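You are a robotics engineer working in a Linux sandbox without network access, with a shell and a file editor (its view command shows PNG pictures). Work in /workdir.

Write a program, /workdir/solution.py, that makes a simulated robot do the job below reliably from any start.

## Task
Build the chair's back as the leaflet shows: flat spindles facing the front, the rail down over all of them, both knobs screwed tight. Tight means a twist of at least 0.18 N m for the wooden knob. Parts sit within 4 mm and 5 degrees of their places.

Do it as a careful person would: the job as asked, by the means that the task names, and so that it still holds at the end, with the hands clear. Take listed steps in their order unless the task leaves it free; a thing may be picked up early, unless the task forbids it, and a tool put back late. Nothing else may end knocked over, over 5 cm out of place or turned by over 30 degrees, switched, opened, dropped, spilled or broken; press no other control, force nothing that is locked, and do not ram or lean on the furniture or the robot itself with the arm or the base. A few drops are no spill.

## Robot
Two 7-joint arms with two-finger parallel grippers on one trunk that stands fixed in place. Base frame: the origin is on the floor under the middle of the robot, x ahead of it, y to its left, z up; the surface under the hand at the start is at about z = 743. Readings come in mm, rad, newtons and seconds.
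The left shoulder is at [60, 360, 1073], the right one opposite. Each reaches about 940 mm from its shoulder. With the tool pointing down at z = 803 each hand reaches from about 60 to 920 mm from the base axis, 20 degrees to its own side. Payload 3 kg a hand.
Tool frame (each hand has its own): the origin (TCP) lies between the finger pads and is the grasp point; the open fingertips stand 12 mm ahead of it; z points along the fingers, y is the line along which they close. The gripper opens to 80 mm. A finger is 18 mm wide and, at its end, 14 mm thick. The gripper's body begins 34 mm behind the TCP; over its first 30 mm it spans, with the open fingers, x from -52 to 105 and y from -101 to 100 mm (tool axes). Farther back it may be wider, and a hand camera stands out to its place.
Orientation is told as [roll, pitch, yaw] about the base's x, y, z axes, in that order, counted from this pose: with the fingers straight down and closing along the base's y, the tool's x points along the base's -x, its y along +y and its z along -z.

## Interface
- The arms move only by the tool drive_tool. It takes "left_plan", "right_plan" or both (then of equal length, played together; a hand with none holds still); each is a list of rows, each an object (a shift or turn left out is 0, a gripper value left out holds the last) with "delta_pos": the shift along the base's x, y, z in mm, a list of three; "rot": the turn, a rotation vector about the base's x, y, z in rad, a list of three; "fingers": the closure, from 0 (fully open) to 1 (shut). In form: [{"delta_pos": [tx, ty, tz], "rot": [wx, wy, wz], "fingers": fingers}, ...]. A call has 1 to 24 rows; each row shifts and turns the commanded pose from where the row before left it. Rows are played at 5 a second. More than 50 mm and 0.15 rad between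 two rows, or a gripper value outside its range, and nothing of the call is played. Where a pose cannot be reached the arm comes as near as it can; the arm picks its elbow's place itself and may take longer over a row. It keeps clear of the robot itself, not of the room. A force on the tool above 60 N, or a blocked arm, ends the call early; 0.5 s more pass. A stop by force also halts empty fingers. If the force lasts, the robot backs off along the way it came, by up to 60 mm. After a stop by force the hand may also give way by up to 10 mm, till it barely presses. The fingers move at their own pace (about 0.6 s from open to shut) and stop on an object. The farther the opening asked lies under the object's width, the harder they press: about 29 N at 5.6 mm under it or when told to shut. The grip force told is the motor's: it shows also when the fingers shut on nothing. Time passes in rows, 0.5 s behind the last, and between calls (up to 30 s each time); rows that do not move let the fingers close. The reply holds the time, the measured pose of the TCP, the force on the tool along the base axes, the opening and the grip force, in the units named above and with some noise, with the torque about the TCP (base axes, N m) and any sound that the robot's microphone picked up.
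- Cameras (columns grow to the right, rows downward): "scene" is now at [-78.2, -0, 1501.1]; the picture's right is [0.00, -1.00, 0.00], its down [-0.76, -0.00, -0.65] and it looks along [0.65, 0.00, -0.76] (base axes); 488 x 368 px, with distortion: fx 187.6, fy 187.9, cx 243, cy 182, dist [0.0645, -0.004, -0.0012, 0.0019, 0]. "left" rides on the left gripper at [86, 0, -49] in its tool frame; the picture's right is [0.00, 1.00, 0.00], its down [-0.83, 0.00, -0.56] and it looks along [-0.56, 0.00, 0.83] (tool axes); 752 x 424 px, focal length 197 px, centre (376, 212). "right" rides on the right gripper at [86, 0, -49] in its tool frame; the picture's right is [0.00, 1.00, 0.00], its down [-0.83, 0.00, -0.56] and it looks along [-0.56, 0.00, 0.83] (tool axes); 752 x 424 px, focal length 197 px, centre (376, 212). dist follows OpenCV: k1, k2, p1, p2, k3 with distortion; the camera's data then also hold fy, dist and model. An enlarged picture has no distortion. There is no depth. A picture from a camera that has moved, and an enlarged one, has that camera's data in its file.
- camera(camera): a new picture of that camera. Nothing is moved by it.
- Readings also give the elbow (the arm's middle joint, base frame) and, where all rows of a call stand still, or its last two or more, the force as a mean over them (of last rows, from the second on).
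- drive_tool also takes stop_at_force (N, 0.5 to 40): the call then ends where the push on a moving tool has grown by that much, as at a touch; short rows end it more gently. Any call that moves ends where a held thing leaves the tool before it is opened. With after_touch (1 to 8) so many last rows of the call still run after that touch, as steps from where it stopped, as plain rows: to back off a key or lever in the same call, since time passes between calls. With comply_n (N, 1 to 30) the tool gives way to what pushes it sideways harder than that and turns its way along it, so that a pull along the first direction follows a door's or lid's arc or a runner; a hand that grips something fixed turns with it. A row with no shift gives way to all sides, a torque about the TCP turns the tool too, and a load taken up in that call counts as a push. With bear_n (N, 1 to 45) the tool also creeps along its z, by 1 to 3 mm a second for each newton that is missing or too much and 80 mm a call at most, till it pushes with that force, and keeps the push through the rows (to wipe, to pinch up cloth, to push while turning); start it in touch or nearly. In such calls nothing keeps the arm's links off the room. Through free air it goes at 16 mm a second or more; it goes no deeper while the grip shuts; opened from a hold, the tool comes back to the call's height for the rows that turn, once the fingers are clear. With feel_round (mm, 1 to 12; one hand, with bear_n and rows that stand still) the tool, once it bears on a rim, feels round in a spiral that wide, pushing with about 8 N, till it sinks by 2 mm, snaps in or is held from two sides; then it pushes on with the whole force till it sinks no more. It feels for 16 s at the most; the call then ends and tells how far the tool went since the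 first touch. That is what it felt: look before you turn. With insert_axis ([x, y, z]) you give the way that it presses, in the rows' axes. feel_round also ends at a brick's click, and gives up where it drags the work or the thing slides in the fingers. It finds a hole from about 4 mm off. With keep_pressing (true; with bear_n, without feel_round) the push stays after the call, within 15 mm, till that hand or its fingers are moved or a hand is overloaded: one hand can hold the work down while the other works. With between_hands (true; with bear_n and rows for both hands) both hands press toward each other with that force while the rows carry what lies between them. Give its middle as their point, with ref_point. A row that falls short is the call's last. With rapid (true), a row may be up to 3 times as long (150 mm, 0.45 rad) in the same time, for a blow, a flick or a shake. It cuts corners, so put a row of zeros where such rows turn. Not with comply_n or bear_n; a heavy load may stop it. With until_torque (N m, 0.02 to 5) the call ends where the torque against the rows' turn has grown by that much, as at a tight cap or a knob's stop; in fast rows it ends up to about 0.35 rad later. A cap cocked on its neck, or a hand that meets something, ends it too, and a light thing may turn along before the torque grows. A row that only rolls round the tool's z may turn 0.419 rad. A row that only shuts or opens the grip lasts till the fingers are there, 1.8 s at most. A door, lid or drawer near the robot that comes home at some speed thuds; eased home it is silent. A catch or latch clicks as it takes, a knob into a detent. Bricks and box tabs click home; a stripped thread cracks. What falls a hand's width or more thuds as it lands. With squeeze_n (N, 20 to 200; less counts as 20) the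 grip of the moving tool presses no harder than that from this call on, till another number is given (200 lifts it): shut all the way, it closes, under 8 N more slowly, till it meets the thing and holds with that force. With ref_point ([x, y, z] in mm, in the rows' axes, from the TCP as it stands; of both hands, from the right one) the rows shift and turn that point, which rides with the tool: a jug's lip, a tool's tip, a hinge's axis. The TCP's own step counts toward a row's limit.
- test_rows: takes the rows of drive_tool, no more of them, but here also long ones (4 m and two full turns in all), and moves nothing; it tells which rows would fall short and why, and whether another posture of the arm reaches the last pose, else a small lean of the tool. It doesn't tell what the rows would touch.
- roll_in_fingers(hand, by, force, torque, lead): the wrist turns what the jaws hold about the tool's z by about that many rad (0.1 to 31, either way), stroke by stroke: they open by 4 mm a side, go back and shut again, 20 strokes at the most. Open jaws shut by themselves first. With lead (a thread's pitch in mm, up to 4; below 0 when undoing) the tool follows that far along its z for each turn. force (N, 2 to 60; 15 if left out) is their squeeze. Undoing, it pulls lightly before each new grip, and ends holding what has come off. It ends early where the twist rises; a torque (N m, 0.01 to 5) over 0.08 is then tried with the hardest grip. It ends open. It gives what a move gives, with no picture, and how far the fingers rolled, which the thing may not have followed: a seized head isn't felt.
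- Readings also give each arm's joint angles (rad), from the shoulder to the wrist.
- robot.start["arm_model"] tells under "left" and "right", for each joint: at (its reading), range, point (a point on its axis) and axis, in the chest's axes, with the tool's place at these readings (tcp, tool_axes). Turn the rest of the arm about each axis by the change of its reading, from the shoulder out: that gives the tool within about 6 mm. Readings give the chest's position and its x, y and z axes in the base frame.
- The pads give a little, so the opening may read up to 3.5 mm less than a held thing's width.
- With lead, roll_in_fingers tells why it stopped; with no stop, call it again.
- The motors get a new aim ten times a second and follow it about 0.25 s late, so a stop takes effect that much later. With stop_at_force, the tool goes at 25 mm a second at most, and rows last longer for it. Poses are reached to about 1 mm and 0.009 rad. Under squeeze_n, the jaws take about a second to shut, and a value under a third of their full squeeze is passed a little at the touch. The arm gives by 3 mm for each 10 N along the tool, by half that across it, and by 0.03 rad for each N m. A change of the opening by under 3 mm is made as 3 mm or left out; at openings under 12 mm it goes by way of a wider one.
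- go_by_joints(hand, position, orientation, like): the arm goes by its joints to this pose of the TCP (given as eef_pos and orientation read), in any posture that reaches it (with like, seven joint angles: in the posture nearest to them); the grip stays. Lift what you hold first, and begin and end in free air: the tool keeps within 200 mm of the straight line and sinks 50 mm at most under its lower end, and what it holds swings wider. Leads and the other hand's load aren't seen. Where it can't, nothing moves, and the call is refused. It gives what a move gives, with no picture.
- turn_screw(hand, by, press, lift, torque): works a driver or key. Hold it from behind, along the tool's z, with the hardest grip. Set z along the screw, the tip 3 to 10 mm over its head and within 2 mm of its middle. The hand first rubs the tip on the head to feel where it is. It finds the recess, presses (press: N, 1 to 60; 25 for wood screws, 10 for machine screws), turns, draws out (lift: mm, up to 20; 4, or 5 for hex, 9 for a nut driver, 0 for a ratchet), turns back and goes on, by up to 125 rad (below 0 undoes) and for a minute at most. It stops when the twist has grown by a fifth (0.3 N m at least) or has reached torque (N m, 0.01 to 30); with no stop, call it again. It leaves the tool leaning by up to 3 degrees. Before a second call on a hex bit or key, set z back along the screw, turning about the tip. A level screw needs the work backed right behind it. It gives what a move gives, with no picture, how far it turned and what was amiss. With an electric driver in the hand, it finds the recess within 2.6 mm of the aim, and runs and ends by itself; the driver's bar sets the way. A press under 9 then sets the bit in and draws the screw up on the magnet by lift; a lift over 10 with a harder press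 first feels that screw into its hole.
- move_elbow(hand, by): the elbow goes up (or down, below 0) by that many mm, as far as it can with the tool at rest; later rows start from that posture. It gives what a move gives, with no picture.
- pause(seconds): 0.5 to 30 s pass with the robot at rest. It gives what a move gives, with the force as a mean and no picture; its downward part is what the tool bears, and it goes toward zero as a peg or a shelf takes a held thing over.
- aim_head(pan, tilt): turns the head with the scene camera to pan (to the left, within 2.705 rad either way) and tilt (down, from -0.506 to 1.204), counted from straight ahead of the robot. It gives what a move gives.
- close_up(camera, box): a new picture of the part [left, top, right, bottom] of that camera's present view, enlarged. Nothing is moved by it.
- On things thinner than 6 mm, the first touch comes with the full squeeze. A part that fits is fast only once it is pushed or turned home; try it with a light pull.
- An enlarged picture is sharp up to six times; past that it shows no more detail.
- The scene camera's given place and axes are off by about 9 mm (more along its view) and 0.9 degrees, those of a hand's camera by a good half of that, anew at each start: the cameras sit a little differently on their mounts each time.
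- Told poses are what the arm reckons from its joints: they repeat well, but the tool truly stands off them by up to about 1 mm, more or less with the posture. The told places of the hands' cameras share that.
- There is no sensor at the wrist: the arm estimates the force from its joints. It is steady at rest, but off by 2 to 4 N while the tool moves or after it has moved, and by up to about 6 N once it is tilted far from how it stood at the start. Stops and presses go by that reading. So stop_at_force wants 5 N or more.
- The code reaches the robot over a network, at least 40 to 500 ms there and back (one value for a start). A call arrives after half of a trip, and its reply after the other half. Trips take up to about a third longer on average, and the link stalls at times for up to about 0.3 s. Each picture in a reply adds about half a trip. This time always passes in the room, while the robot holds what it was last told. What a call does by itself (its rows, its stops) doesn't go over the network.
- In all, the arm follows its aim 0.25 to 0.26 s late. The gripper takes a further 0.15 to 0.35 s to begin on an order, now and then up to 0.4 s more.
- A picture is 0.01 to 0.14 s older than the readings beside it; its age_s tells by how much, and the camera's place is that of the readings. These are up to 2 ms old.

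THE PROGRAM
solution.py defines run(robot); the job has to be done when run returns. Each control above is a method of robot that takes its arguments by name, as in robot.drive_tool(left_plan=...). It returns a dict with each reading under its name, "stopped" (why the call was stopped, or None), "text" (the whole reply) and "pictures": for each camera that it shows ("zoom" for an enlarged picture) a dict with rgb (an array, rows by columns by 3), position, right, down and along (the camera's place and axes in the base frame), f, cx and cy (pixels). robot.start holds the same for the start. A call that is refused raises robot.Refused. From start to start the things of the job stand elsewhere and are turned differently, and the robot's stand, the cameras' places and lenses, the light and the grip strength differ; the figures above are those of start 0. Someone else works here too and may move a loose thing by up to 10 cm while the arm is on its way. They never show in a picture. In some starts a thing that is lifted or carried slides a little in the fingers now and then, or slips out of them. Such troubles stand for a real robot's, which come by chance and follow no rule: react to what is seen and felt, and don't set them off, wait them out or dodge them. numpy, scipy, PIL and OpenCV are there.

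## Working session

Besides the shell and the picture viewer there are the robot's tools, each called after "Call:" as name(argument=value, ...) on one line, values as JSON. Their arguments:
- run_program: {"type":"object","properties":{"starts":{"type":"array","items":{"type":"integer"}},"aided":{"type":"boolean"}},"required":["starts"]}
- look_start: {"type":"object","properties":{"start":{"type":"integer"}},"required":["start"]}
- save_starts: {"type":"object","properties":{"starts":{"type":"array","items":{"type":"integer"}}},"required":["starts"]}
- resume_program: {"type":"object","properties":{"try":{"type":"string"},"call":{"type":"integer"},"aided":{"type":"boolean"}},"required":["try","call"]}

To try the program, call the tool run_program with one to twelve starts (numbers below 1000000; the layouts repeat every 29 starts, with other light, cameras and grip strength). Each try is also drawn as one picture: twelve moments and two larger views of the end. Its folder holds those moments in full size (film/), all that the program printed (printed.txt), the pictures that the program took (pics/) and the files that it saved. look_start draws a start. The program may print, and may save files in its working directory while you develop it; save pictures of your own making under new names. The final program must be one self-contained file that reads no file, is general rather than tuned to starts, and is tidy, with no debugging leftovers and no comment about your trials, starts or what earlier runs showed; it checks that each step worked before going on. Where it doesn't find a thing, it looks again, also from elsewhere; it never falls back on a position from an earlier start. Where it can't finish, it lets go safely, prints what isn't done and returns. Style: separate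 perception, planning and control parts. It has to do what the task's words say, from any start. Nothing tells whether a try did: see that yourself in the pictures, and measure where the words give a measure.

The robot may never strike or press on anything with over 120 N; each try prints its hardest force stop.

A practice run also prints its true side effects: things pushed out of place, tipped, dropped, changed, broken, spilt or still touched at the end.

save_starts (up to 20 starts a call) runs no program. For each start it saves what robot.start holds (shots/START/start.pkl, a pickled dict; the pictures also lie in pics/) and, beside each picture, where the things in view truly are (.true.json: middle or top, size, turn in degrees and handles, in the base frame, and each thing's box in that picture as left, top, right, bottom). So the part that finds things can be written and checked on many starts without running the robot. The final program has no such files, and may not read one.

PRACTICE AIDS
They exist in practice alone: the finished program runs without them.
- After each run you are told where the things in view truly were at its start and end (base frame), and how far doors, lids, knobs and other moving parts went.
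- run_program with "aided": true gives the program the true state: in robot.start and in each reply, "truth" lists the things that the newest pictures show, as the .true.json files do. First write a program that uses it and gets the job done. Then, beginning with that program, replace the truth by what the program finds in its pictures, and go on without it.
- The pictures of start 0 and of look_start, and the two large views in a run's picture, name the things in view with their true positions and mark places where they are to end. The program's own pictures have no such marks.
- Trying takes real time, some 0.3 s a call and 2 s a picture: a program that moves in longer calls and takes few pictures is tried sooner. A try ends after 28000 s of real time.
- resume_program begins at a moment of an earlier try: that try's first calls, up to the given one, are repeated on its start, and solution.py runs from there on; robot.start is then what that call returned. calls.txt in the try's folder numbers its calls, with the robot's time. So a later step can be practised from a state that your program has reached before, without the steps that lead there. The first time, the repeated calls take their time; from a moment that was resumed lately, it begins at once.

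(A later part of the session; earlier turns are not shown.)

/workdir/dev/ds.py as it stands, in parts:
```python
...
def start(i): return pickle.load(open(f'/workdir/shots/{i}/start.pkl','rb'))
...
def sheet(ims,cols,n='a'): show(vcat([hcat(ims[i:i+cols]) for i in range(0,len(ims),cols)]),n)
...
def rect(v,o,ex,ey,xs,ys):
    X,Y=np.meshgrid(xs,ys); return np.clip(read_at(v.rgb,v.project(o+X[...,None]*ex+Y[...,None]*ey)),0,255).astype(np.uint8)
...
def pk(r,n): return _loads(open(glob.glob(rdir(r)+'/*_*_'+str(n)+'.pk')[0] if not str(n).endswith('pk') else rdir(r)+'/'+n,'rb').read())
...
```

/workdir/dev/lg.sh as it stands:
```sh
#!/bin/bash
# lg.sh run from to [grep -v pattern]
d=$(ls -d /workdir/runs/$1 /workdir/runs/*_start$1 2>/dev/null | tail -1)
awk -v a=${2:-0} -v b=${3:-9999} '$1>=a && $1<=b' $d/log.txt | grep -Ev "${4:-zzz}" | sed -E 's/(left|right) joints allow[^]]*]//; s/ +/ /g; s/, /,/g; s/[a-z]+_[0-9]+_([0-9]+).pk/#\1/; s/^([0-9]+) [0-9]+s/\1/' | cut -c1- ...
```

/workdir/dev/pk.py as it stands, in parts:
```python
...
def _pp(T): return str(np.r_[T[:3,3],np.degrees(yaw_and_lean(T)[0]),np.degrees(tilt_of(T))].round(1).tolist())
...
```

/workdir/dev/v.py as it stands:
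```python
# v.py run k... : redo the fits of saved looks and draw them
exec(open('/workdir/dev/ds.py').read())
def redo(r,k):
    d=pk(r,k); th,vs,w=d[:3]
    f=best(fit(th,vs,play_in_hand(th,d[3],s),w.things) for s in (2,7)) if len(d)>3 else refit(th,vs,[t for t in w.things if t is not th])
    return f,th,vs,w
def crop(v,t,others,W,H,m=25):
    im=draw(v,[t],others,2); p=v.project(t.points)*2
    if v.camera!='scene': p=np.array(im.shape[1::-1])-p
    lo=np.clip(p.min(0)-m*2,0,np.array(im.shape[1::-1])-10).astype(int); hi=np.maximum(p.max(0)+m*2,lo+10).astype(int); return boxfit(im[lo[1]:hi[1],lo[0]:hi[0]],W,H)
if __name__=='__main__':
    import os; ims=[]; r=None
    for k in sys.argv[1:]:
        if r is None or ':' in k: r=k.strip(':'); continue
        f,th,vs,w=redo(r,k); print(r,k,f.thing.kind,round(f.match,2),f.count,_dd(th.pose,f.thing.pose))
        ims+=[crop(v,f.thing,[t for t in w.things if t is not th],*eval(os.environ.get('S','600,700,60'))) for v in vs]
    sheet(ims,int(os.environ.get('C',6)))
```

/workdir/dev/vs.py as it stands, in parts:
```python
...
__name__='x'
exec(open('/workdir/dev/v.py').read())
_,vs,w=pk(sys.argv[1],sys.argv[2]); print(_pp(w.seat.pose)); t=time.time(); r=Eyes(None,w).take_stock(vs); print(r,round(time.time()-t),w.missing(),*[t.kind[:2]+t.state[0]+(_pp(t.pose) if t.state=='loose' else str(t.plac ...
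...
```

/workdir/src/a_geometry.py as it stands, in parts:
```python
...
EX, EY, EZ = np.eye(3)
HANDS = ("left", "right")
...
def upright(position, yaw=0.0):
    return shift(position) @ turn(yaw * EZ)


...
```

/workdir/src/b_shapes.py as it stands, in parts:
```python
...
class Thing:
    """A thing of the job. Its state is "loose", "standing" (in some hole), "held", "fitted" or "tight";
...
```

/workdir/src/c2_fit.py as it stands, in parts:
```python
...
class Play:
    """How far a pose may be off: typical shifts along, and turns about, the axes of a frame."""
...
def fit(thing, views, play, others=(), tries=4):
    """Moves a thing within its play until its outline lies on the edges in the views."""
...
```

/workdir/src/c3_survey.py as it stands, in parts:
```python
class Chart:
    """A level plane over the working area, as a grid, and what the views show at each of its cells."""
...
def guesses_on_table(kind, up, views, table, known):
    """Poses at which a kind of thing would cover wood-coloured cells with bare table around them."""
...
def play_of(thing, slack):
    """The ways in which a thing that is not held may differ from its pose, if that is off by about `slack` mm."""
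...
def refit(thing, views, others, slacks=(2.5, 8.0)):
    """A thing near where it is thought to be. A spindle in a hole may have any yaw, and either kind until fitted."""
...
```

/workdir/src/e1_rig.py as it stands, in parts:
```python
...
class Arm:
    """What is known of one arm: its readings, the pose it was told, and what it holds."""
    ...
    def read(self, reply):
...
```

```bash
cd /workdir; bash dev/lg.sh 015_start1 225 330 '^[0-9]+ [0-9]+s +\. |locate.*OV' | paste -sd'|' | cut -c1-2500; echo; bash dev/lg.sh 015_start5 200 999 '^[0-9]+ [0-9]+s +\. |locate.*OV' | sed -E 's/^[0-9]+ twist //' | paste -sd'|' | cut -c1-3000; echo;  bash dev/lg.sh 015_start0 40 175 '^[0-9]+ [0-9]+s +\. |locate.*OV' | paste -sd'|' | cut -c1-4000
```

```text
225 locate knob True 0.93/170 [0.0,-0.1,0.1,0.0,0.0,-0.0] #51|230 twist -0.17 z988.4|234 twist -0.15 z987.8|238 twist 0.02 z987.2|242 twist 0.00 z986.6|246 twist 0.00 z986.0|250 twist -0.12 z985.4|254 twist -0.25 z984.8|258 twist 0.03 z984.2|262 twist -0.02 z983.6|266 twist 0.44 z983.0|270 twist 0.78 z982.4|273 locate knob True 0.91/168 [1.7,-5.7,1.0,0.0,0.0,-0.0] #52|273 TROUBLE the knob has not come tight|274 elbow left [1.39,0.5,-2.39,2.0,0.66,1.75,-2.18] [133.1,270.9,1379.1]|284 follow True 0.62/1839 [4.9,-75.0,-0.8,0.0,0.0,-25.2]|285 elbow left [1.53,1.29,-2.39,2.03,0.86,2.11,-0.84] [129.0,76.0,1218.0]|293 follow True 0.64/3188 [-0.2,-0.4,0.3,0.0,0.0,0.1]|293 stock None missing [] sel bll rof0 rof2 rof4 rof6 flf3 flf5 flf1 knf0 raf0 knl #53 4cpu|293 se[692.1,-76.9,776.4,-119.8,0.0] bl[692.0,-369.3,778.8,6.7,0.0] kn[571.0,361.3,741.6,0.0,0.0]|293 SCREW left [744,93,982,19,0,0] 1.9|295 elbow left [1.06,1.42,-1.77,1.14,1.51,1.82,0.2] [281.1,128.0,1138.0]|297 locate knob True 0.90/170 [-3.8,2.7,0.6,0.0,0.0,0.0] #54|302 twist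 -0.06 z982.5|306 TROUBLE the knob is not between the fingers|307 elbow left [0.95,0.8,-2.21,1.96,0.9,2.0,-2.37] [226.0,242.1,1327.9]|317 follow True 0.58/1885 [16.5,-176.0,0.2,0.0,0.0,-49.6]|318 elbow left [1.39,1.41,-2.43,2.02,0.94,2.22,-0.92] [166.1,72.0,1183.9]|326 follow True 0.62/3294 [-0.6,1.0,-0.2,0.0,0.0,0.1]|326 stock None missing [] sel bll rof0 rof2 rof4 rof6 flf3 flf5 flf1 knf0 raf0 knl #55 5cpu|326 se[532.0,-4.6,776.4,-169.3,0.0] bl[692.5,-368.1,776.7,6.8,0.0] kn[563.1,383.4,741.4,0.0,0.0]|326 SCREW right [697,70,983,74,0,0] 1.9|327 elbow left [1.18,0.63,-2.28,1.99,0.77,1.85,-2.25] [171.1,252.0,1361.0]|330 locate knob True 0.92/167 [3.7,1.1,0.2,0.0,0.0,-0.0] #56

202 PUT left knob fitted 0 [457,-1,990,8,0,0] 990.4|205 stud True 0.92/104 [0.4,-0.1,-0.0,0.0,0.0,0.0] #44|205 inhand knob True 0.89/118 [-0.2,-0.9,-2.6,0.1,-0.1,0.0] 1 #45|207 lower knob True [-0.7,-0.1,0.0,0.2,-0.1,0.3]|211 locate knob True 0.94/169 [-0.5,-0.0,0.6,0.0,0.0,-0.0] #46|211 -> fitted [456.9,-1.4,972.5,-6.9,0.0]|211 SCREW right [457,-1,991,82,0,0] 1.9|213 elbow right [-1.64,0.0,2.38,2.16,0.0,0.98,-0.71] [121.0,-304.9,1389.1]|215 locate knob True 0.91/165 [0.6,0.4,-0.4,0.0,0.0,-0.0] #47|0.02 z990.6|0.04 z990.0|0.02 z989.4|0.02 z988.8|-0.04 z988.2|0.04 z987.6|0.06 z986.9|-0.06 z986.3|0.00 z985.7|0.36 z985.1|0.63 z984.5|263 locate knob True 0.92/166 [1.1,-2.0,0.9,0.0,0.0,0.0] #48|263 TAKE left knob loose None None [728,240,764,60,0,32] at 18 w 30.0|264 elbow right [-2.22,1.18,2.17,2.01,-0.57,1.69,-1.01] [-51.1,-621.0,1235.0]|267 locate knob True 0.95/200 [0.2,-0.5,-0.7,0.0,0.0,0.0] #49|271 PUT left knob fitted 1 [811,-44,990,143,0,32] 990.3|275 stud True 0.48/95 [1.4,-1.3,-0.0,0.0,0.0,-0.0] #50|275 inhand knob True 0.93/157 [1.3,0.3,0.2,0.4,-0.2,0.0] 1 #51|277 lower knob True [0.0,-0.0,0.4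,-0.4,0.1,-0.1]|281 locate knob True 0.96/198 [-0.3,0.2,0.4,0.0,0.0,-0.0] #52|281 -> fitted [811.9,-45.8,972.2,83.1,0.0]|281 SCREW right [812,-46,991,23,0,-17] 0.8|285 locate knob True 0.84/143 [-1.1,0.7,0.4,0.0,0.0,0.0] #53|0.03 z991.1|-0.02 z990.8|0.01 z990.6|0.02 z990.3|-0.13 z990.1|0.03 z989.8|-0.08 z989.6|0.08 z989.3|0.01 z989.1|0.06 z988.8|0.02 z988.5|0.06 z988.3|0.00 z988.0|0.04 z987.8|-0.07 z987.5|0.09 z987.3|0.07 z987.0|-0.02 z986.8|-0.02 z986.5|0.11 z986.3|-0.02 z986.0|0.07 z985.7|0.02 z985.5|0.38 z985.2|0.44 z985.0|0.45 z984.7|393 locate knob True 0.79/147 [-0.7,-2.1,1.4,0.0,0.0,0.0] #54|404 follow True 0.63/1882 [3.7,-1.1,1.2,0.0,0.0,-0.6]|413 follow True 0.66/3245 [-0.7,0.5,-0.2,0.0,0.0,0.1]|413 stock None missing [] sel bll flf1 flf5 rof0 rof2 rof4 rof6 knt0 raf0 flf3 knt1 #55 4cpu|413 se[643.2,15.6,780.3,-7.4,0.0] bl[509.1,-382.2,780.0,178.6,0.0]|413 END sel bll flf flf rof rof rof rof knt raf flf knt real 1475 cpu 70

40 follow True 0.77/3316 [0.1,-0.5,-0.4,0.0,0.0,0.0]|40 stock None missing [] sel bll ros0 ros1 ros2 ros3 fls4 fls5 fls6 knl knl ral #2 12cpu|40 se[486.1,148.0,778.3,5.0,0.0] bl[601.7,-284.9,778.6,12.8,0.0] kn[612.6,407.0,743.5,0.0,0.0] kn[389.0,404.9,743.8,0.0,0.0] ra[500.0,297.7,743.9,2.5,0.0]|40 TAKE right flat standing block 6 [741,-253,931,-26,0,0] at 177 w 9.0|44 locate block True 0.69/39 [-1.4,1.0,-0.6,0.0,0.0,-0.3] #3|44 locate flat True 0.91/91 [1.4,1.8,0.0,-0.2,0.0,4.7] #4|48 PUT right flat fitted 5 [575,146,931,35,0,0] 931.3|51 locate seat True 0.76/240 [-0.4,0.9,-0.8,0.0,0.0,0.0] #5|51 inhand flat True 0.89/129 [-1.5,1.6,-0.9,-0.2,0.6,0.9] 1 #6|53 lower flat True [0.1,0.4,-1.6,-0.0,0.2,0.1]|57 locate flat True 0.91/92 [1.7,-0.9,-0.3,0.1,-0.2,-1.1] #7|57 -> fitted [575.9,145.9,753.2,4.0,0.2]|57 TAKE right flat standing block 4 [646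,-274,931,51,0,0] at 177 w 9.0|60 locate block True 0.86/66 [0.7,-1.9,-0.4,0.0,0.0,0.3] #8|60 locate flat True 0.90/91 [0.6,-1.1,0.0,0.1,-0.0,-3.4] #9|64 PUT right flat fitted 1 [399,131,931,155,0,0] 930.5|67 locate seat True 0.84/235 [1.0,-1.3,0.4,0.0,0.0,-0.0] #10|67 inhand flat True 0.89/116 [1.0,0.5,0.1,0.5,0.4,-0.6] 1 #11|69 lower flat True [-0.6,-1.3,-1.1,-0.1,0.1,-0.2]|73 locate flat True 0.91/92 [-0.2,0.1,-0.2,0.0,-0.1,-0.3] #12|73 -> fitted [400.1,129.9,753.7,-175.2,0.2]|73 TAKE right flat standing block 5 [693,-264,930,76,0,0] at 177 w 9.0|76 locate block True 0.84/74 [0.4,0.6,-0.5,0.0,0.0,0.1] #13|76 locate flat True 0.91/90 [-0.2,-1.0,0.1,0.2,-0.1,-4.1] #14|80 PUT right flat fitted 3 [487,148,931,155,0,0] 930.9|83 locate seat True 0.84/260 [-0.3,0.2,0.5,0.0,0.0,0.0] #15|83 inhand flat True 0.90/117 [-0.5,-0.0,0.3,0.2,0.4,-0.8] 1 #16|85 lower flat True [-0.9,-0.4,-2.1,0.2,0.1,-0.3]|89 locate flat True 0.91/92 [-0.5,0.7,-0.4,-0.0,-0.4,-0.4] #17|89 -> fitted [487.0,147.2,754.0,-175.3,0.4]|89 TAKE right round standing block 0 [461,-317,929,43,0,0] at 177 w 9.1|92 locate block True 0.83/62 [5.8,0.1,-0.0,0.0,0.0,-0.1] #18|92 locate round True 0.93/118 [-5.1,0.0,0.3,-0.1,0.3,0.0] #19|96 PUT right round fitted 0 [357,114,931,50,0,0] 931.4|99 locate seat True 0.89/208 [0.2,-0.0,-1.3,0.0,0.0,-0.0] #20|99 inhand round True 0.92/146 [0.5,0.5,1.2,-0.1,0.0,-0.0] 1 #21|101 lower round True [0.4,0.7,-1.3,-0.1,0.2,-0.1]|105 locate round True 0.93/117 [-0.7,-0.0,-0.1,0.2,0.0,0.0] #22|105 -> fitted [356.5,113.5,753.0,20.1,0.2]|105 TAKE right round standing block 2 [560,-294,929,58,0,0] at 177 w 9.1|108 locate block True 0.87/64 [-0.0,-0.4,-0.2,0.0,0.0,0.0] #23|108 locate round True 0.92/113 [-4.5,0.0,0.3,-0.0,0.0,0.0] #24|112 PUT right round fitted 2 [443,141,930,65,0,0] 930.1|115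 locate seat True 0.87/130 [-0.2,0.1,-0.1,0.0,0.0,0.1] #25|115 inhand round True 0.93/143 [-1.5,0.0,-0.2,-0.6,0.8,0.0] 1 #26|117 lower round True [0.3,0.1,-1.0,0.1,0.1,-0.0]|121 locate round True 0.93/119 [-0.6,-0.8,0.2,-0.2,0.3,-0.0] #27|121 -> fitted [442.5,140.6,753.2,20.1,0.4]|121 TAKE right round standing block 3 [606,-284,929,43,0,0] at 177 w 9.1|124 locate block True 0.90/111 [-5.9,-0.5,0.5,0.0,0.0,0.2] #28|124 locate round True 0.93/112 [0.7,0.1,0.2,-0.1,0.2,-0.0] #29|128 PUT right round fitted 4 [530,149,930,50,0,0] 930.0|131 locate seat True 0.83/166 [-0.2,-0.1,0.6,0.0,0.0,-0.0] #30|131 inhand round True 0.92/156 [-1.3,1.6,0.1,0.1,0.8,0.0] 1 #31|133 lower round True [-0.1,0.8,-1.4,0.2,-0.1,-0.1]|137 locate round True 0.92/117 [0.5,-0.1,-0.1,0.3,0.1,0.0] #32|137 -> fitted [530.8,149.4,753.4,20.1,0.3]|137 TAKE right round standing block 1 [507,-308,929,88,0,0] at 177 w 9.1|140 locate block True 0.85/63 [0.6,0.4,-0.6,0.0,0.0,-0.3] #33|140 locate round True 0.93/116 [1.1,-0.1,0.5,-0.3,-0.1,-0.0] #34|144 PUT right round fitted 6 [620,137,931,140,0,0] 930.6|145 go failed right [620,137,972,140,0,0] at [603,68,972,132,0,0] [0.23,0.6,0.54,1.56,-0.33,1.08,-1.46]|145 TROUBLE the round spindle has slipped out of the right hand|156 follow True 0.75/1908 [-0.3,0.7,1.5,0.0,0.0,-0.0]|165 follow True 0.75/3317 [0.6,-0.3,-0.7,0
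```

```bash
cd /workdir && bash dev/lg.sh 015_start9 70 150 'locate.*OV|\. \{\} .*\(.*\(' | cut -c1-170 | head -40; grep -h elbow runs/015_start{0,9}/log.txt | head -5; awk '$1<226' runs/015_start{1,5}/log.txt | grep elbow | head; cat > /tmp/a.py <<'E'
__name__='x'
exec(open('/workdir/dev/v.py').read())
for h in HANDS:
    K=Arm(h,start(0)).kinematics; print(h,K.axes[[0,6]],K.low[6],K.high[6],K.rest)
for k in (14+1,30,32,35):
    d=pk('015_start0',k); w=d[2]; t=[t for t in w.things if t.kind=='flat' and t.place==5 and t.base is w.seat][0]
    f=refit(replace(t,state='standing'),d[1],[o for o in w.things if o is not t]); print(k,f.match,f.count,_pp(f.thing.pose))
th,vs,w=pk('015_start5',50); f=fit(th,vs,Play(th.pose,(1.5,1.5,.3),(0,0,0))); ims=[crop(vs[0],f.thing,[],500,500,100)]
for r,k in (('015_start9',13),('015_start0',33)):
    f,th,vs,w=redo(r,k); ims.append(crop(vs[0],f.thing,[t for t in w.things if t is not th],600,500,80))
sheet(ims,3)
E
python3 /tmp/a.py
```

```text
71 . stop r[528,25,920,31,0,-1] z920.5 o9.2 F[-2,0,7] T0.08 
71 lower flat True [0.1,-0.1,-1.3,0.2,-0.1,0.0]
72 . r[528,25,920,31,0,-1] z920.4 o30.1 F[-1,1,1] T0.09 
75 locate flat True 0.90/88 [-0.0,-0.1,-0.3,-0.1,0.2,-0.1] #9
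75 -> fitted [528.6,25.1,744.5,-179.2,0.2]
75 TAKE right flat standing block 2 [498,-99,922,41,0,0] at 177 w 9.0
78 locate block True 0.87/78 [0.2,0.7,-0.1,0.0,0.0,0.2] #10
78 locate flat True 0.89/84 [-0.4,0.3,-0.2,-0.3,0.4,-0.5] #11
80 . stop r[498,-102,922,40,0,0] z921.8 o30.1 F[1,0,0] T0.08 
81 . r[499,-102,922,40,0,0] z921.8 o8.7 F[1,0,0] T0.07 
82 PUT right flat fitted 1 [616,36,922,-14,0,0] 921.8
85 locate seat True 0.85/178 [0.3,0.7,0.1,0.0,0.0,0.2] #12
85 inhand flat True 0.90/115 [-0.0,-0.9,-1.2,-0.4,-0.3,0.7] 1 #13
87 . stop r[616,36,922,-14,0,0] z921.6 o8.7 F[-1,1,6] T0.04 
87 lower flat True [-0.3,0.4,-1.5,0.1,-0.2,0.3]
88 . r[616,36,922,-14,0,0] z921.6 o29.9 F[0,0,0] T0.02 
91 locate flat True 0.87/87 [0.4,-0.7,-0.0,-0.1,0.1,0.2] #14
91 -> fitted [615.7,36.6,744.9,-178.7,0.2]
91 TAKE left flat loose None None [786,84,748,94,0,44] at 20 w 11.6
95 locate flat True 0.93/200 [-0.2,0.4,-0.1,-0.0,-0.1,-0.0] #15
97 . stop l[786,84,755,94,0,44] z755.0 o40.0 F[-2,-1,3] T0.04 stopped in row 1 (left hand): the force on the tool changed by as much as was asked; the commanded pose now 
98 TROUBLE the left hand has missed the flat spindle
110 follow True 0.81/1929 [-0.0,-0.9,0.4,0.0,0.0,-0.2]
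119 follow True 0.80/3351 [0.2,0.3,-0.2,0.0,0.0,-0.1]
119 stock None missing ['knob'] sel bll flf3 flf1 ros3 ros4 ros5 ros6 ral fll knl #16 6cpu
119 se[528.1,24.9,769.1,-179.2,0.0] bl[450.9,-92.2,769.0,168.7,0.0] ra[523.0,484.6,734.1,170.4,0.0] fl[772.4,97.8,740.7,44.1,90.0] kn[507.8,599.2,751.1,152.3,96.8]
128 follow True 0.80/4686 [0.0,-0.1,0.2,0.0,0.0,-0.0]
128 stock None missing ['knob'] sel bll flf3 flf1 ros3 ros4 ros5 ros6 ral fll knl #17 14cpu
128 se[528.1,25.0,769.3,-179.2,0.0] bl[451.0,-92.3,769.1,168.7,0.0] ra[522.9,484.5,734.2,170.4,0.0] fl[772.2,97.9,740.9,44.1,90.0] kn[511.7,597.6,750.8,170.1,96.8]
137 follow True 0.78/5678 [-0.0,0.0,0.0,0.0,0.0,-0.0]
137 stock None missing ['knob'] sel bll flf3 flf1 ros3 ros4 ros5 ros6 ral fll knl #18 19cpu
137 se[528.1,24.9,769.4,-179.2,0.0] bl[451.0,-92.3,769.2,168.7,0.0] ra[522.9,484.6,734.3,170.4,0.0] fl[772.3,97.7,740.7,44.1,90.0] kn[512.1,597.3,750.6,171.4,96.8]
137 TAKE left flat loose None None [786,83,748,94,0,44] at 20 w 11.6
141 locate flat True 0.93/202 [0.1,0.8,-0.0,0.0,0.2,0.0] #19
143 . stop l[787,84,755,94,0,45] z754.8 o40.0 F[-1,0,3] T0.07 stopped in row 1 (left hand): the force on the tool changed by as much as was asked; the commanded pose now 
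144 TROUBLE the left hand has missed the flat spindle
231 420s    elbow left [-0.32, 1.38, 1.1, 1.25, -1.23, 0.59, -3.12] [383.9, 390.8, 1097.1]
119 161s    elbow right [-0.26, 0.37, 1.02, 2.06, -0.4, 0.91, 0.3] [229.0, -333.0, 1350.9]
176 229s    elbow right [-2.46, 0.9, 2.16, 2.05, -0.32, 1.54, -1.24] [-66.0, -551.0, 1306.0]
213 278s    elbow right [-1.64, 0.0, 2.38, 2.16, 0.0, 0.98, -0.71] [121.0, -304.9, 1389.1]
left [[ 0.  0. -1.]
 [-0. -0.  1.]] -3.64774 2.07694 [ 0.2   0.16  0.09  1.87 -0.02  1.1   0.3 ]
right [[ 0.  0.  1.]
 [-0. -0. -1.]] -3.64774 2.07694 [ 0.14  0.08  0.08  1.91 -0.01  1.15  0.22]
15 0.0 0 [577.0, 144.7, 753.7, 3.9, 0.2]
30 0.8564751274315314 112 [575.8, 146.6, 752.7, 4.8, 0.2]
32 0.9098880189140885 96 [576.1, 145.9, 753.3, 4.2, 0.2]
35 0.7610375286598342 714 [575.1, 146.1, 753.5, 25.1, 0.1]
```

View /workdir/view/a.png

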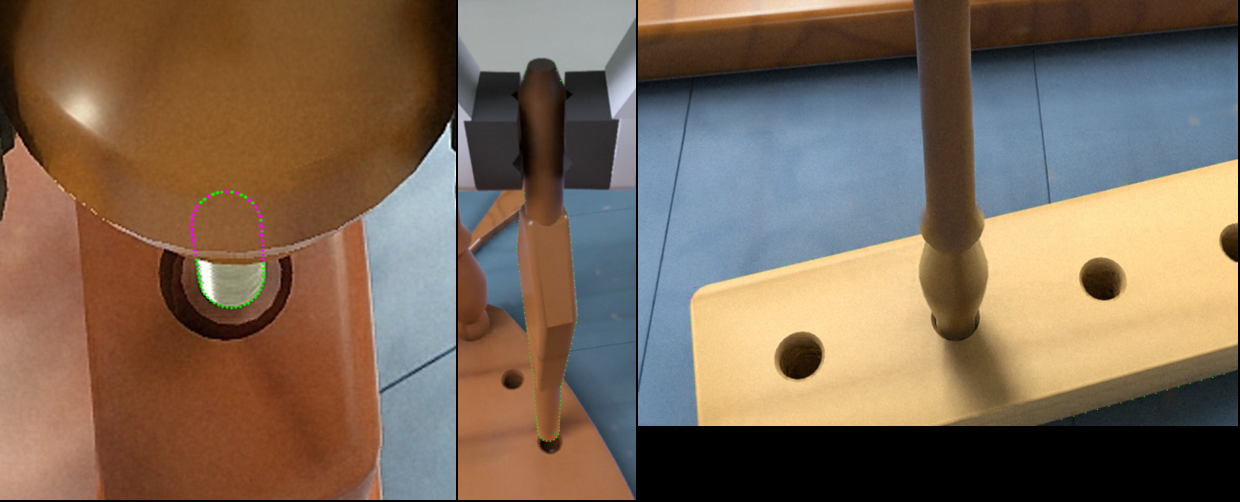

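```bash
cd /workdir && cat > /tmp/a.py <<'E'
__name__='x'
exec(open('/workdir/dev/v.py').read())
_,vs,w=pk('015_start9',16); known=[t for t in w.things if t.kind!='knob']
ims=[rect(v,np.array([0,0,w.table+17]),-EY,EX,np.arange(-760,-520,1.0),np.arange(650,410,-1.0)) for v in vs]
c=Chart(vs,w.table+17,3.0,known); i=slice(int(310/3),int(550/3)); j=slice(int((850+520)/3),int((850+760)/3))
ims.append(cv2.resize(np.uint8(np.stack([c.wood,c.seen,c.table],-1)[i,j][::-1,::-1]*255),(240,240),interpolation=0))
for P in guesses_on_table('knob',EZ,vs,w.table,known)+[upright((542,660,734)),upright((514,611,734))]:
    t=Thing('knob',P); f=fit(t,vs,play_of(t,5),known,3); print(_pp(P),_pp(f.thing.pose),round(f.match,2),f.count)
sheet(ims,6)
E
python3 /tmp/a.py
```

```text
[514.0, 611.0, 735.1, 0.0, 0.0] [514.0, 611.3, 734.8, 0.0, 0.0] 0.91 934
[542.0, 660.0, 734.0, 0.0, 0.0] [541.8, 659.4, 734.7, 0.0, 0.0] 0.88 814
[514.0, 611.0, 734.0, 0.0, 0.0] [514.0, 611.4, 734.7, 0.0, 0.0] 0.91 913
```

View /workdir/view/a.png

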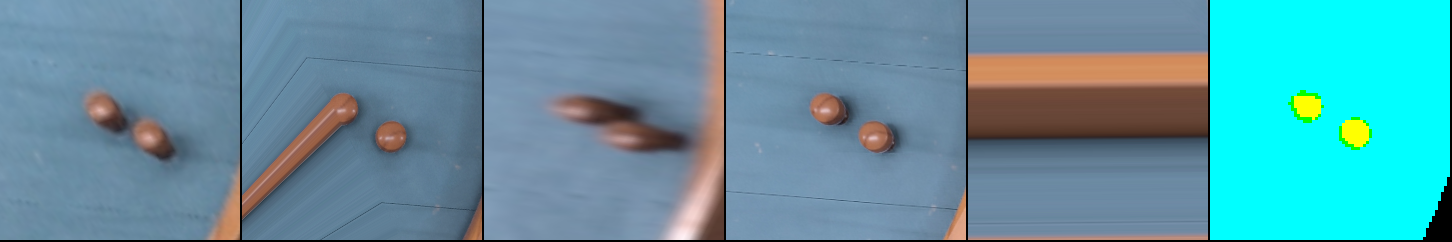

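```bash
cd /workdir && wc -l src/* dev/*.py && cat src/a_geometry.py src/b_shapes.py
```

```text
   110 src/a_geometry.py
   203 src/b_shapes.py
    98 src/c1_view.py
   210 src/c2_fit.py
   168 src/c3_survey.py
   122 src/c4_eyes.py
    84 src/d1_kin.py
   146 src/d2_route.py
   111 src/d3_world.py
   253 src/d4_plan.py
   132 src/e1_rig.py
   163 src/e2_hands.py
   118 src/f_job.py
    41 dev/ba.py
    15 dev/c1.py
    29 dev/c2.py
    24 dev/c3.py
    39 dev/c4.py
    19 dev/c5.py
    19 dev/c6.py
    77 dev/ds.py
    21 dev/e1.py
    28 dev/e2.py
    21 dev/e3.py
    53 dev/e4.py
    32 dev/e5.py
    41 dev/e6.py
    61 dev/e7.py
     3 dev/ed.py
    28 dev/f1.py
    63 dev/f2.py
    13 dev/grid.py
    85 dev/hooks.py
    18 dev/lay.py
    10 dev/mk.py
    12 dev/mont.py
     7 dev/p1.py
    20 dev/p2.py
     9 dev/p3.py
    29 dev/p4.py
    21 dev/p5.py
    15 dev/pk.py
     7 dev/t1.py
    12 dev/t2.py
    10 dev/t3.py
    10 dev/t4.py
    12 dev/t5.py
    10 dev/t6.py
     8 dev/t7.py
    22 dev/test_knob.py
    17 dev/v.py
    72 dev/vis.py
     6 dev/vs.py
    49 dev/xlib.py
  3006 total
"""Builds the back of a chair: three flat and four round spindles, the top rail and two knobs.

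The file has five parts: geometry and the shapes of the things, perception, planning,
control, and the job itself. Lengths are in mm, angles in rad, poses are 4 x 4 matrices.
"""
import heapq
import itertools
from dataclasses import dataclass, field, replace
from functools import cached_property, partial

import cv2
import numpy as np
from numpy.linalg import inv as inverse
from scipy import ndimage
from scipy.optimize import least_squares
from scipy.spatial.transform import Rotation

# ======================================================================================
# Geometry
# ======================================================================================

EX, EY, EZ = np.eye(3)
HANDS = ("left", "right")
SIDE = {"left": 1.0, "right": -1.0}
OTHER = {"left": "right", "right": "left"}


def skew(v):
    return np.array([[0.0, -v[2], v[1]], [v[2], 0.0, -v[0]], [-v[1], v[0], 0.0]])


def unit(v):
    v = np.asarray(v, float)
    return v / np.maximum(np.linalg.norm(v, axis=-1, keepdims=True), 1e-9)


def wrap(angle, period=2 * np.pi):
    return (angle + period / 2) % period - period / 2


def shift(*offset):
    """A pure translation, given as one vector or as three numbers."""
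    pose = np.eye(4)
    pose[:3, 3] = np.ravel(offset)
    return pose


def turn(rotvec):
    """A pure rotation, given as a rotation vector."""
    pose = np.eye(4)
    pose[:3, :3] = cv2.Rodrigues(np.array(rotvec, float))[0]
    return pose


def rotvec_of(pose):
    return Rotation.from_matrix(pose[:3, :3]).as_rotvec()


def carry(pose, points):
    """Takes points from the frame of a pose into the frame that the pose is given in."""
    return np.asarray(points, float) @ pose[:3, :3].T + pose[:3, 3]


def bearing(v):
    return float(np.arctan2(v[1], v[0]))


def swing_to(axis):
    """The shortest rotation vector that takes z to the given direction."""
    across = np.array([-axis[1], axis[0], 0.0])
    if np.linalg.norm(across) < 1e-9:
        return np.pi * EX * (axis[2] < 0)
    return unit(across) * np.arctan2(np.linalg.norm(across), axis[2])


def yaw_and_lean(pose):
    """Splits a rotation into turn(yaw * z) @ turn(lean), with lean about a level axis."""
    lean = -swing_to(pose[2, :3])
    return bearing((pose @ turn(-lean))[:3, 0]), lean


def tilt_of(pose):
    return float(np.arccos(np.clip(pose[2, 2], -1, 1)))


def upright(position, yaw=0.0):
    return shift(position) @ turn(yaw * EZ)


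def raised(pose, height):
    return shift(height * EZ) @ pose


def gap_between(a, b):
    """The distance and the angle between two poses."""
    return float(np.linalg.norm(a[:3, 3] - b[:3, 3])), float(np.linalg.norm(rotvec_of(inverse(a) @ b)))


def corners(low, high):
    return np.array(list(itertools.product(*zip(low, high))), float)


def ring(radius, height=0.0, count=24):
    angle = np.linspace(0, 2 * np.pi, count, endpoint=False)
    return np.c_[radius * np.cos(angle), radius * np.sin(angle), np.full(count, float(height))]


FINGERS_DOWN = turn(np.pi * EY)


# ======================================================================================
# The shapes of the things
# ======================================================================================

PARTS = {"flat": 3, "round": 4, "rail": 1, "knob": 2}  # how many of each, in the leaflet's order
NAMES = {"flat": "flat spindle", "round": "round spindle", "rail": "top rail", "knob": "knob"}
SPINDLES, SPINDLE_DEPTH = ("flat", "round"), 24.0
SEAT_THICKNESS, HOLE_RADIUS = 34.0, 6.9
SHOULDER_HEIGHT, STUD_HEIGHT = 150.0, 199.0
RAIL_HEIGHT, RAIL_WIDTH = 36.0, 26.0
THREAD_PITCH, THREAD_LENGTH, KNOB_GRIP, TIGHT_TWIST = 1.0, 6.5, 18.5, 0.18
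KNOB_SEAT = SHOULDER_HEIGHT + RAIL_HEIGHT
BLOCK_HEIGHT, BLOCK_DEPTH = 35.0, 25.0
TABLE_HEIGHT = 743.0  # nominal; the true height follows from the seat once it is seen
ROUND_PROFILE = [(0, 4.4), (3, 5.9), (25, 5.8), (45, 8.3), (61, 9.45), (85, 6.0), (91.8, 7.9), (100, 5.73),
                 (165, 4.52), (183, 4.55), (188.3, 2.4)]
STUD_PROFILE = [(185, 2.9), (197, 2.9), (198.3, 1.9)]


def back_curve(x):
    """Points of the bow that holes, posts and rail follow; x runs along it, y to the rear."""
    x = np.asarray(x, float)
    return np.stack([x, -41.0 * (x / 178.0) ** 2, 0 * x], -1)


HOLES = back_curve(44.0 * np.arange(-3, 4))
POSTS = back_curve([-178.0, 178.0])
HOLE_KINDS = ("round", "flat", "round", "flat", "round", "flat", "round")
SOCKETS = {"seat": HOLES - SPINDLE_DEPTH * EZ, "block": np.outer(48.0 * np.arange(-3, 4), EX) - BLOCK_DEPTH * EZ}
PLACES = {"flat": SOCKETS["seat"], "round": SOCKETS["seat"], "rail": [SHOULDER_HEIGHT * EZ],
          "knob": POSTS + (KNOB_SEAT + THREAD_LENGTH) * EZ}
SEAT_MIDDLE = np.array([0.0, -155.0, 0.0])


@dataclass
class Shape:
    """For the cameras: bodies made of convex pieces, and hole mouths, traced every `grain` mm.
    For collisions: rounded boxes where it stands still, and balls where it is carried."""
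    bodies: list
    boxes: list
    balls: np.ndarray = None
    mouths: list = field(default_factory=list)
    grain: float = 2.0

    @cached_property
    def pieces(self):
        return sum(self.bodies, [])

    @cached_property
    def points(self):
        return np.vstack(self.pieces)

    @cached_property
    def middle(self):
        return (self.points.min(0) + self.points.max(0)) / 2


def turned(profile, at=(0.0, 0.0, 0.0)):
    """The convex pieces of a turned part, from its (height, radius) profile."""
    return [np.vstack([ring(r0, z0), ring(r1, z1)]) + at
            for (z0, r0), (z1, r1) in zip(profile, profile[1:]) if z1 > z0]


def box(low, high, radius=0.0, frame=np.eye(4)):
    low, high = np.array(low, float), np.array(high, float)
    return frame @ shift((low + high) / 2), (high - low) / 2 - radius, radius


def box_corners(frame, half, radius):
    return carry(frame, corners(-half - radius, half + radius))


def moved_boxes(pose, boxes):
    return [(pose @ frame, half, radius) for frame, half, radius in boxes]


def rod(radius, foot, top, at=(0.0, 0.0, 0.0)):
    return box((-radius, -radius, foot), (radius, radius, top), 0.8 * min(radius, (top - foot) / 2), shift(at))


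def ball_grid(xs, ys, zs, radius):
    return np.array([(*centre, radius) for centre in itertools.product(xs, ys, zs)], float)


def round_spindle_shape():
    heights = np.arange(5.0, 186, 7.5)
    balls = np.c_[0 * heights, 0 * heights, heights, np.interp(heights, *np.array(ROUND_PROFILE).T)]
    return Shape([turned(ROUND_PROFILE)], [rod(9.3, 0, 100), rod(5.5, 100, 189)], balls)


def flat_spindle_shape():
    quarter = np.array([(4.87, 4.45, 62), (15.96, 4.45, 126.5), (3.95, 4.45, 154.3),
                        (4.15, 5.3, 62), (15.25, 5.3, 126.5), (3.25, 5.3, 153.6)])
    paddle = np.vstack([quarter * (x, y, 1) for x in (-1, 1) for y in (-1, 1)])
    pieces = turned([(0, 4.4), (3, 5.88), (64, 5.88)]) + [paddle] + turned([(152, 4.54), (183, 4.54), (188.3, 2.4)])
    balls = np.vstack([ball_grid([0], [0], np.arange(5.0, 186, 7.5), 5.5),
                       ball_grid([-10, 10], [0], [120, 128], 6), ball_grid([-5, 5], [0], [90, 105, 140], 6)])
    return Shape([pieces], [rod(5.8, 0, 189), box((-16, -6, 75), (16, 6, 150), 5)], balls)


def seat_shape():
    x = np.linspace(-188, 188, 25)
    flank = [(205, -41), (210, -150), (209, -195), (204, -298), (188, -328)]
    outline = np.vstack([back_curve(x)[:, :2] + (0, 28.6), flank, np.array(flank) * (-1, 1)])
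    bodies = [[np.vstack([np.c_[outline, np.full(len(outline), z)] for z in (0.5 - SEAT_THICKNESS, -2.0)])]]
    boxes = [box((-210, -329, -SEAT_THICKNESS), (210, -30, 0)), box((-170, -30, -SEAT_THICKNESS), (170, 5, 0)),
             box((-110, 0, -SEAT_THICKNESS), (110, 29, 0))]
    post = [(0, 12), (6, 12), (13, 8.3), (30, 14.8), (48, 16), (72, 9.5), (80, 12.5), (88, 8.8), (150, 11.8),
            (150, 5.3), (183.5, 5.3), (185, 4.3)] + STUD_PROFILE
    for at in POSTS:
        bodies.append(turned(post, at))
        boxes += [rod(16, 0, 85, at), rod(12, 85, 150, at), rod(5.5, 150, STUD_HEIGHT, at)]
    return Shape(bodies, boxes, mouths=[(at, HOLE_RADIUS) for at in HOLES], grain=3.5)


def rail_shape():
    section = [(0, y * side, z) for side in (-1, 1) for y, z in ((12, 0), (13, 1), (13, 34.5), (11.3, 36))]
    spine = back_curve(np.linspace(-199.5, 199.5, 21))
    pieces = [np.vstack([a + section, b + section]) for a, b in zip(spine, spine[1:])]
    boxes = [box((0, -13, 0), (np.linalg.norm(b - a), 13, RAIL_HEIGHT), 0, upright(a, bearing(b - a)))
             for a, b in zip(spine[::2], spine[2::2])]
    balls = np.vstack([np.c_[back_curve(np.linspace(-188, 188, 30)) + z * EZ, np.full(30, 13.0)] for z in (13, 23)])
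    return Shape([pieces], boxes, balls, [(at + RAIL_HEIGHT * EZ, 5.8) for at in POSTS], 4.0)


def knob_shape():
    profile = [(0, 11.1), (3, 10.9), (5.5, 8.9), (14.4, 15.4), (21.6, 14.2), (28.2, 5.9)]
    return Shape([turned(profile)], [rod(15.5, 0, 28)], ball_grid([0], [0], [14], 15), grain=1.0)


def block_shape():
    low, high = (-175, -30, -BLOCK_HEIGHT), (175, 30, 0)
    return Shape([[corners(low, high)]], [box(low, high)])


SHAPES = {"round": round_spindle_shape(), "flat": flat_spindle_shape(), "seat": seat_shape(),
          "rail": rail_shape(), "knob": knob_shape(), "block": block_shape(),
          "stud": Shape([turned(STUD_PROFILE)], [], grain=0.4)}

# The ways in which each kind can rest on a level top, as the direction in its own frame that points up.
WAYS_UP = {"seat": [EZ], "block": [EZ], "rail": [EZ, EY, -EY, -EZ],
           "knob": [EZ, unit((0, 1, 0.32)), unit((0, 1, -0.12)), unit((0, 1, -1.34)), -EZ],
           "round": [unit((0, 1, -0.039))], "flat": [EY, unit((1, 0, 0.084))]}


def resting(kind, up, spot, yaw):
    """The pose of a thing that rests on a level top with its middle above `spot`."""
    attitude = turn(yaw * EZ) @ turn(-swing_to(up))
    middle = carry(attitude, SHAPES[kind].middle)
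    return shift(np.asarray(spot) - (*middle[:2], carry(attitude, SHAPES[kind].points)[:, 2].min())) @ attitude


PALM_BALLS = np.vstack([
    ball_grid([-8, 8], np.linspace(-86, 86, 15), [-50], 16),
    ball_grid([-15, 15], np.linspace(-86, 86, 11), [-68, -92], 17),
    [(92, 0, -61, 28), (55, 0, -86, 16), (-40, -10, -58, 16), (-40, 10, -58, 16), (10, -65, -135, 32)]])
CAMERA_BOX = box((30, -25, -98), (115, 25, -35))


def finger_balls(opening):
    """Balls that cover both fingers, in the tool's frame."""
    one = np.vstack([ball_grid([-6, 0, 6], [3, 11.5], [-2, 9], 3), ball_grid([-4, 4], [13], [-11], 6),
                     ball_grid([-4, 4], [17], [-20, -30], 7)]) + (0, opening / 2, 0, 0)
    return np.vstack([one, one * (1, -1, 1, 1)])


def hand_boxes(opening):
    """The parts of the hand that can hide things from a camera, in the tool's frame."""
    out = opening / 2
    finger = [((-9.5, out - 0.5, -7), (9.5, out + 15, 13)), ((-11, out + 7, -38), (11, out + 27, -7))]
    return [box(low, high, 0, turn(angle * EZ)) for low, high in finger for angle in (0, np.pi)] + [
        box((-31, -104, -110), (31, 104, -35))]


@dataclass(eq=False)
class Thing:
    """A thing of the job. Its state is "loose", "standing" (in some hole), "held", "fitted" or "tight";
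    `base` is the thing that bears it, and `place` the number of the hole or post."""
    kind: str
    pose: np.ndarray
    state: str = "loose"
    base: object = None
    place: int = None

    @property
    def shape(self):
        return SHAPES[self.kind]

    @property
    def points(self):
        return carry(self.pose, self.shape.points)

    @property
    def middle(self):
        return carry(self.pose, self.shape.middle)

    def pieces(self):
        return [carry(self.pose, piece) for piece in self.shape.pieces]

    def boxes(self):
        return moved_boxes(self.pose, self.shape.boxes)
```

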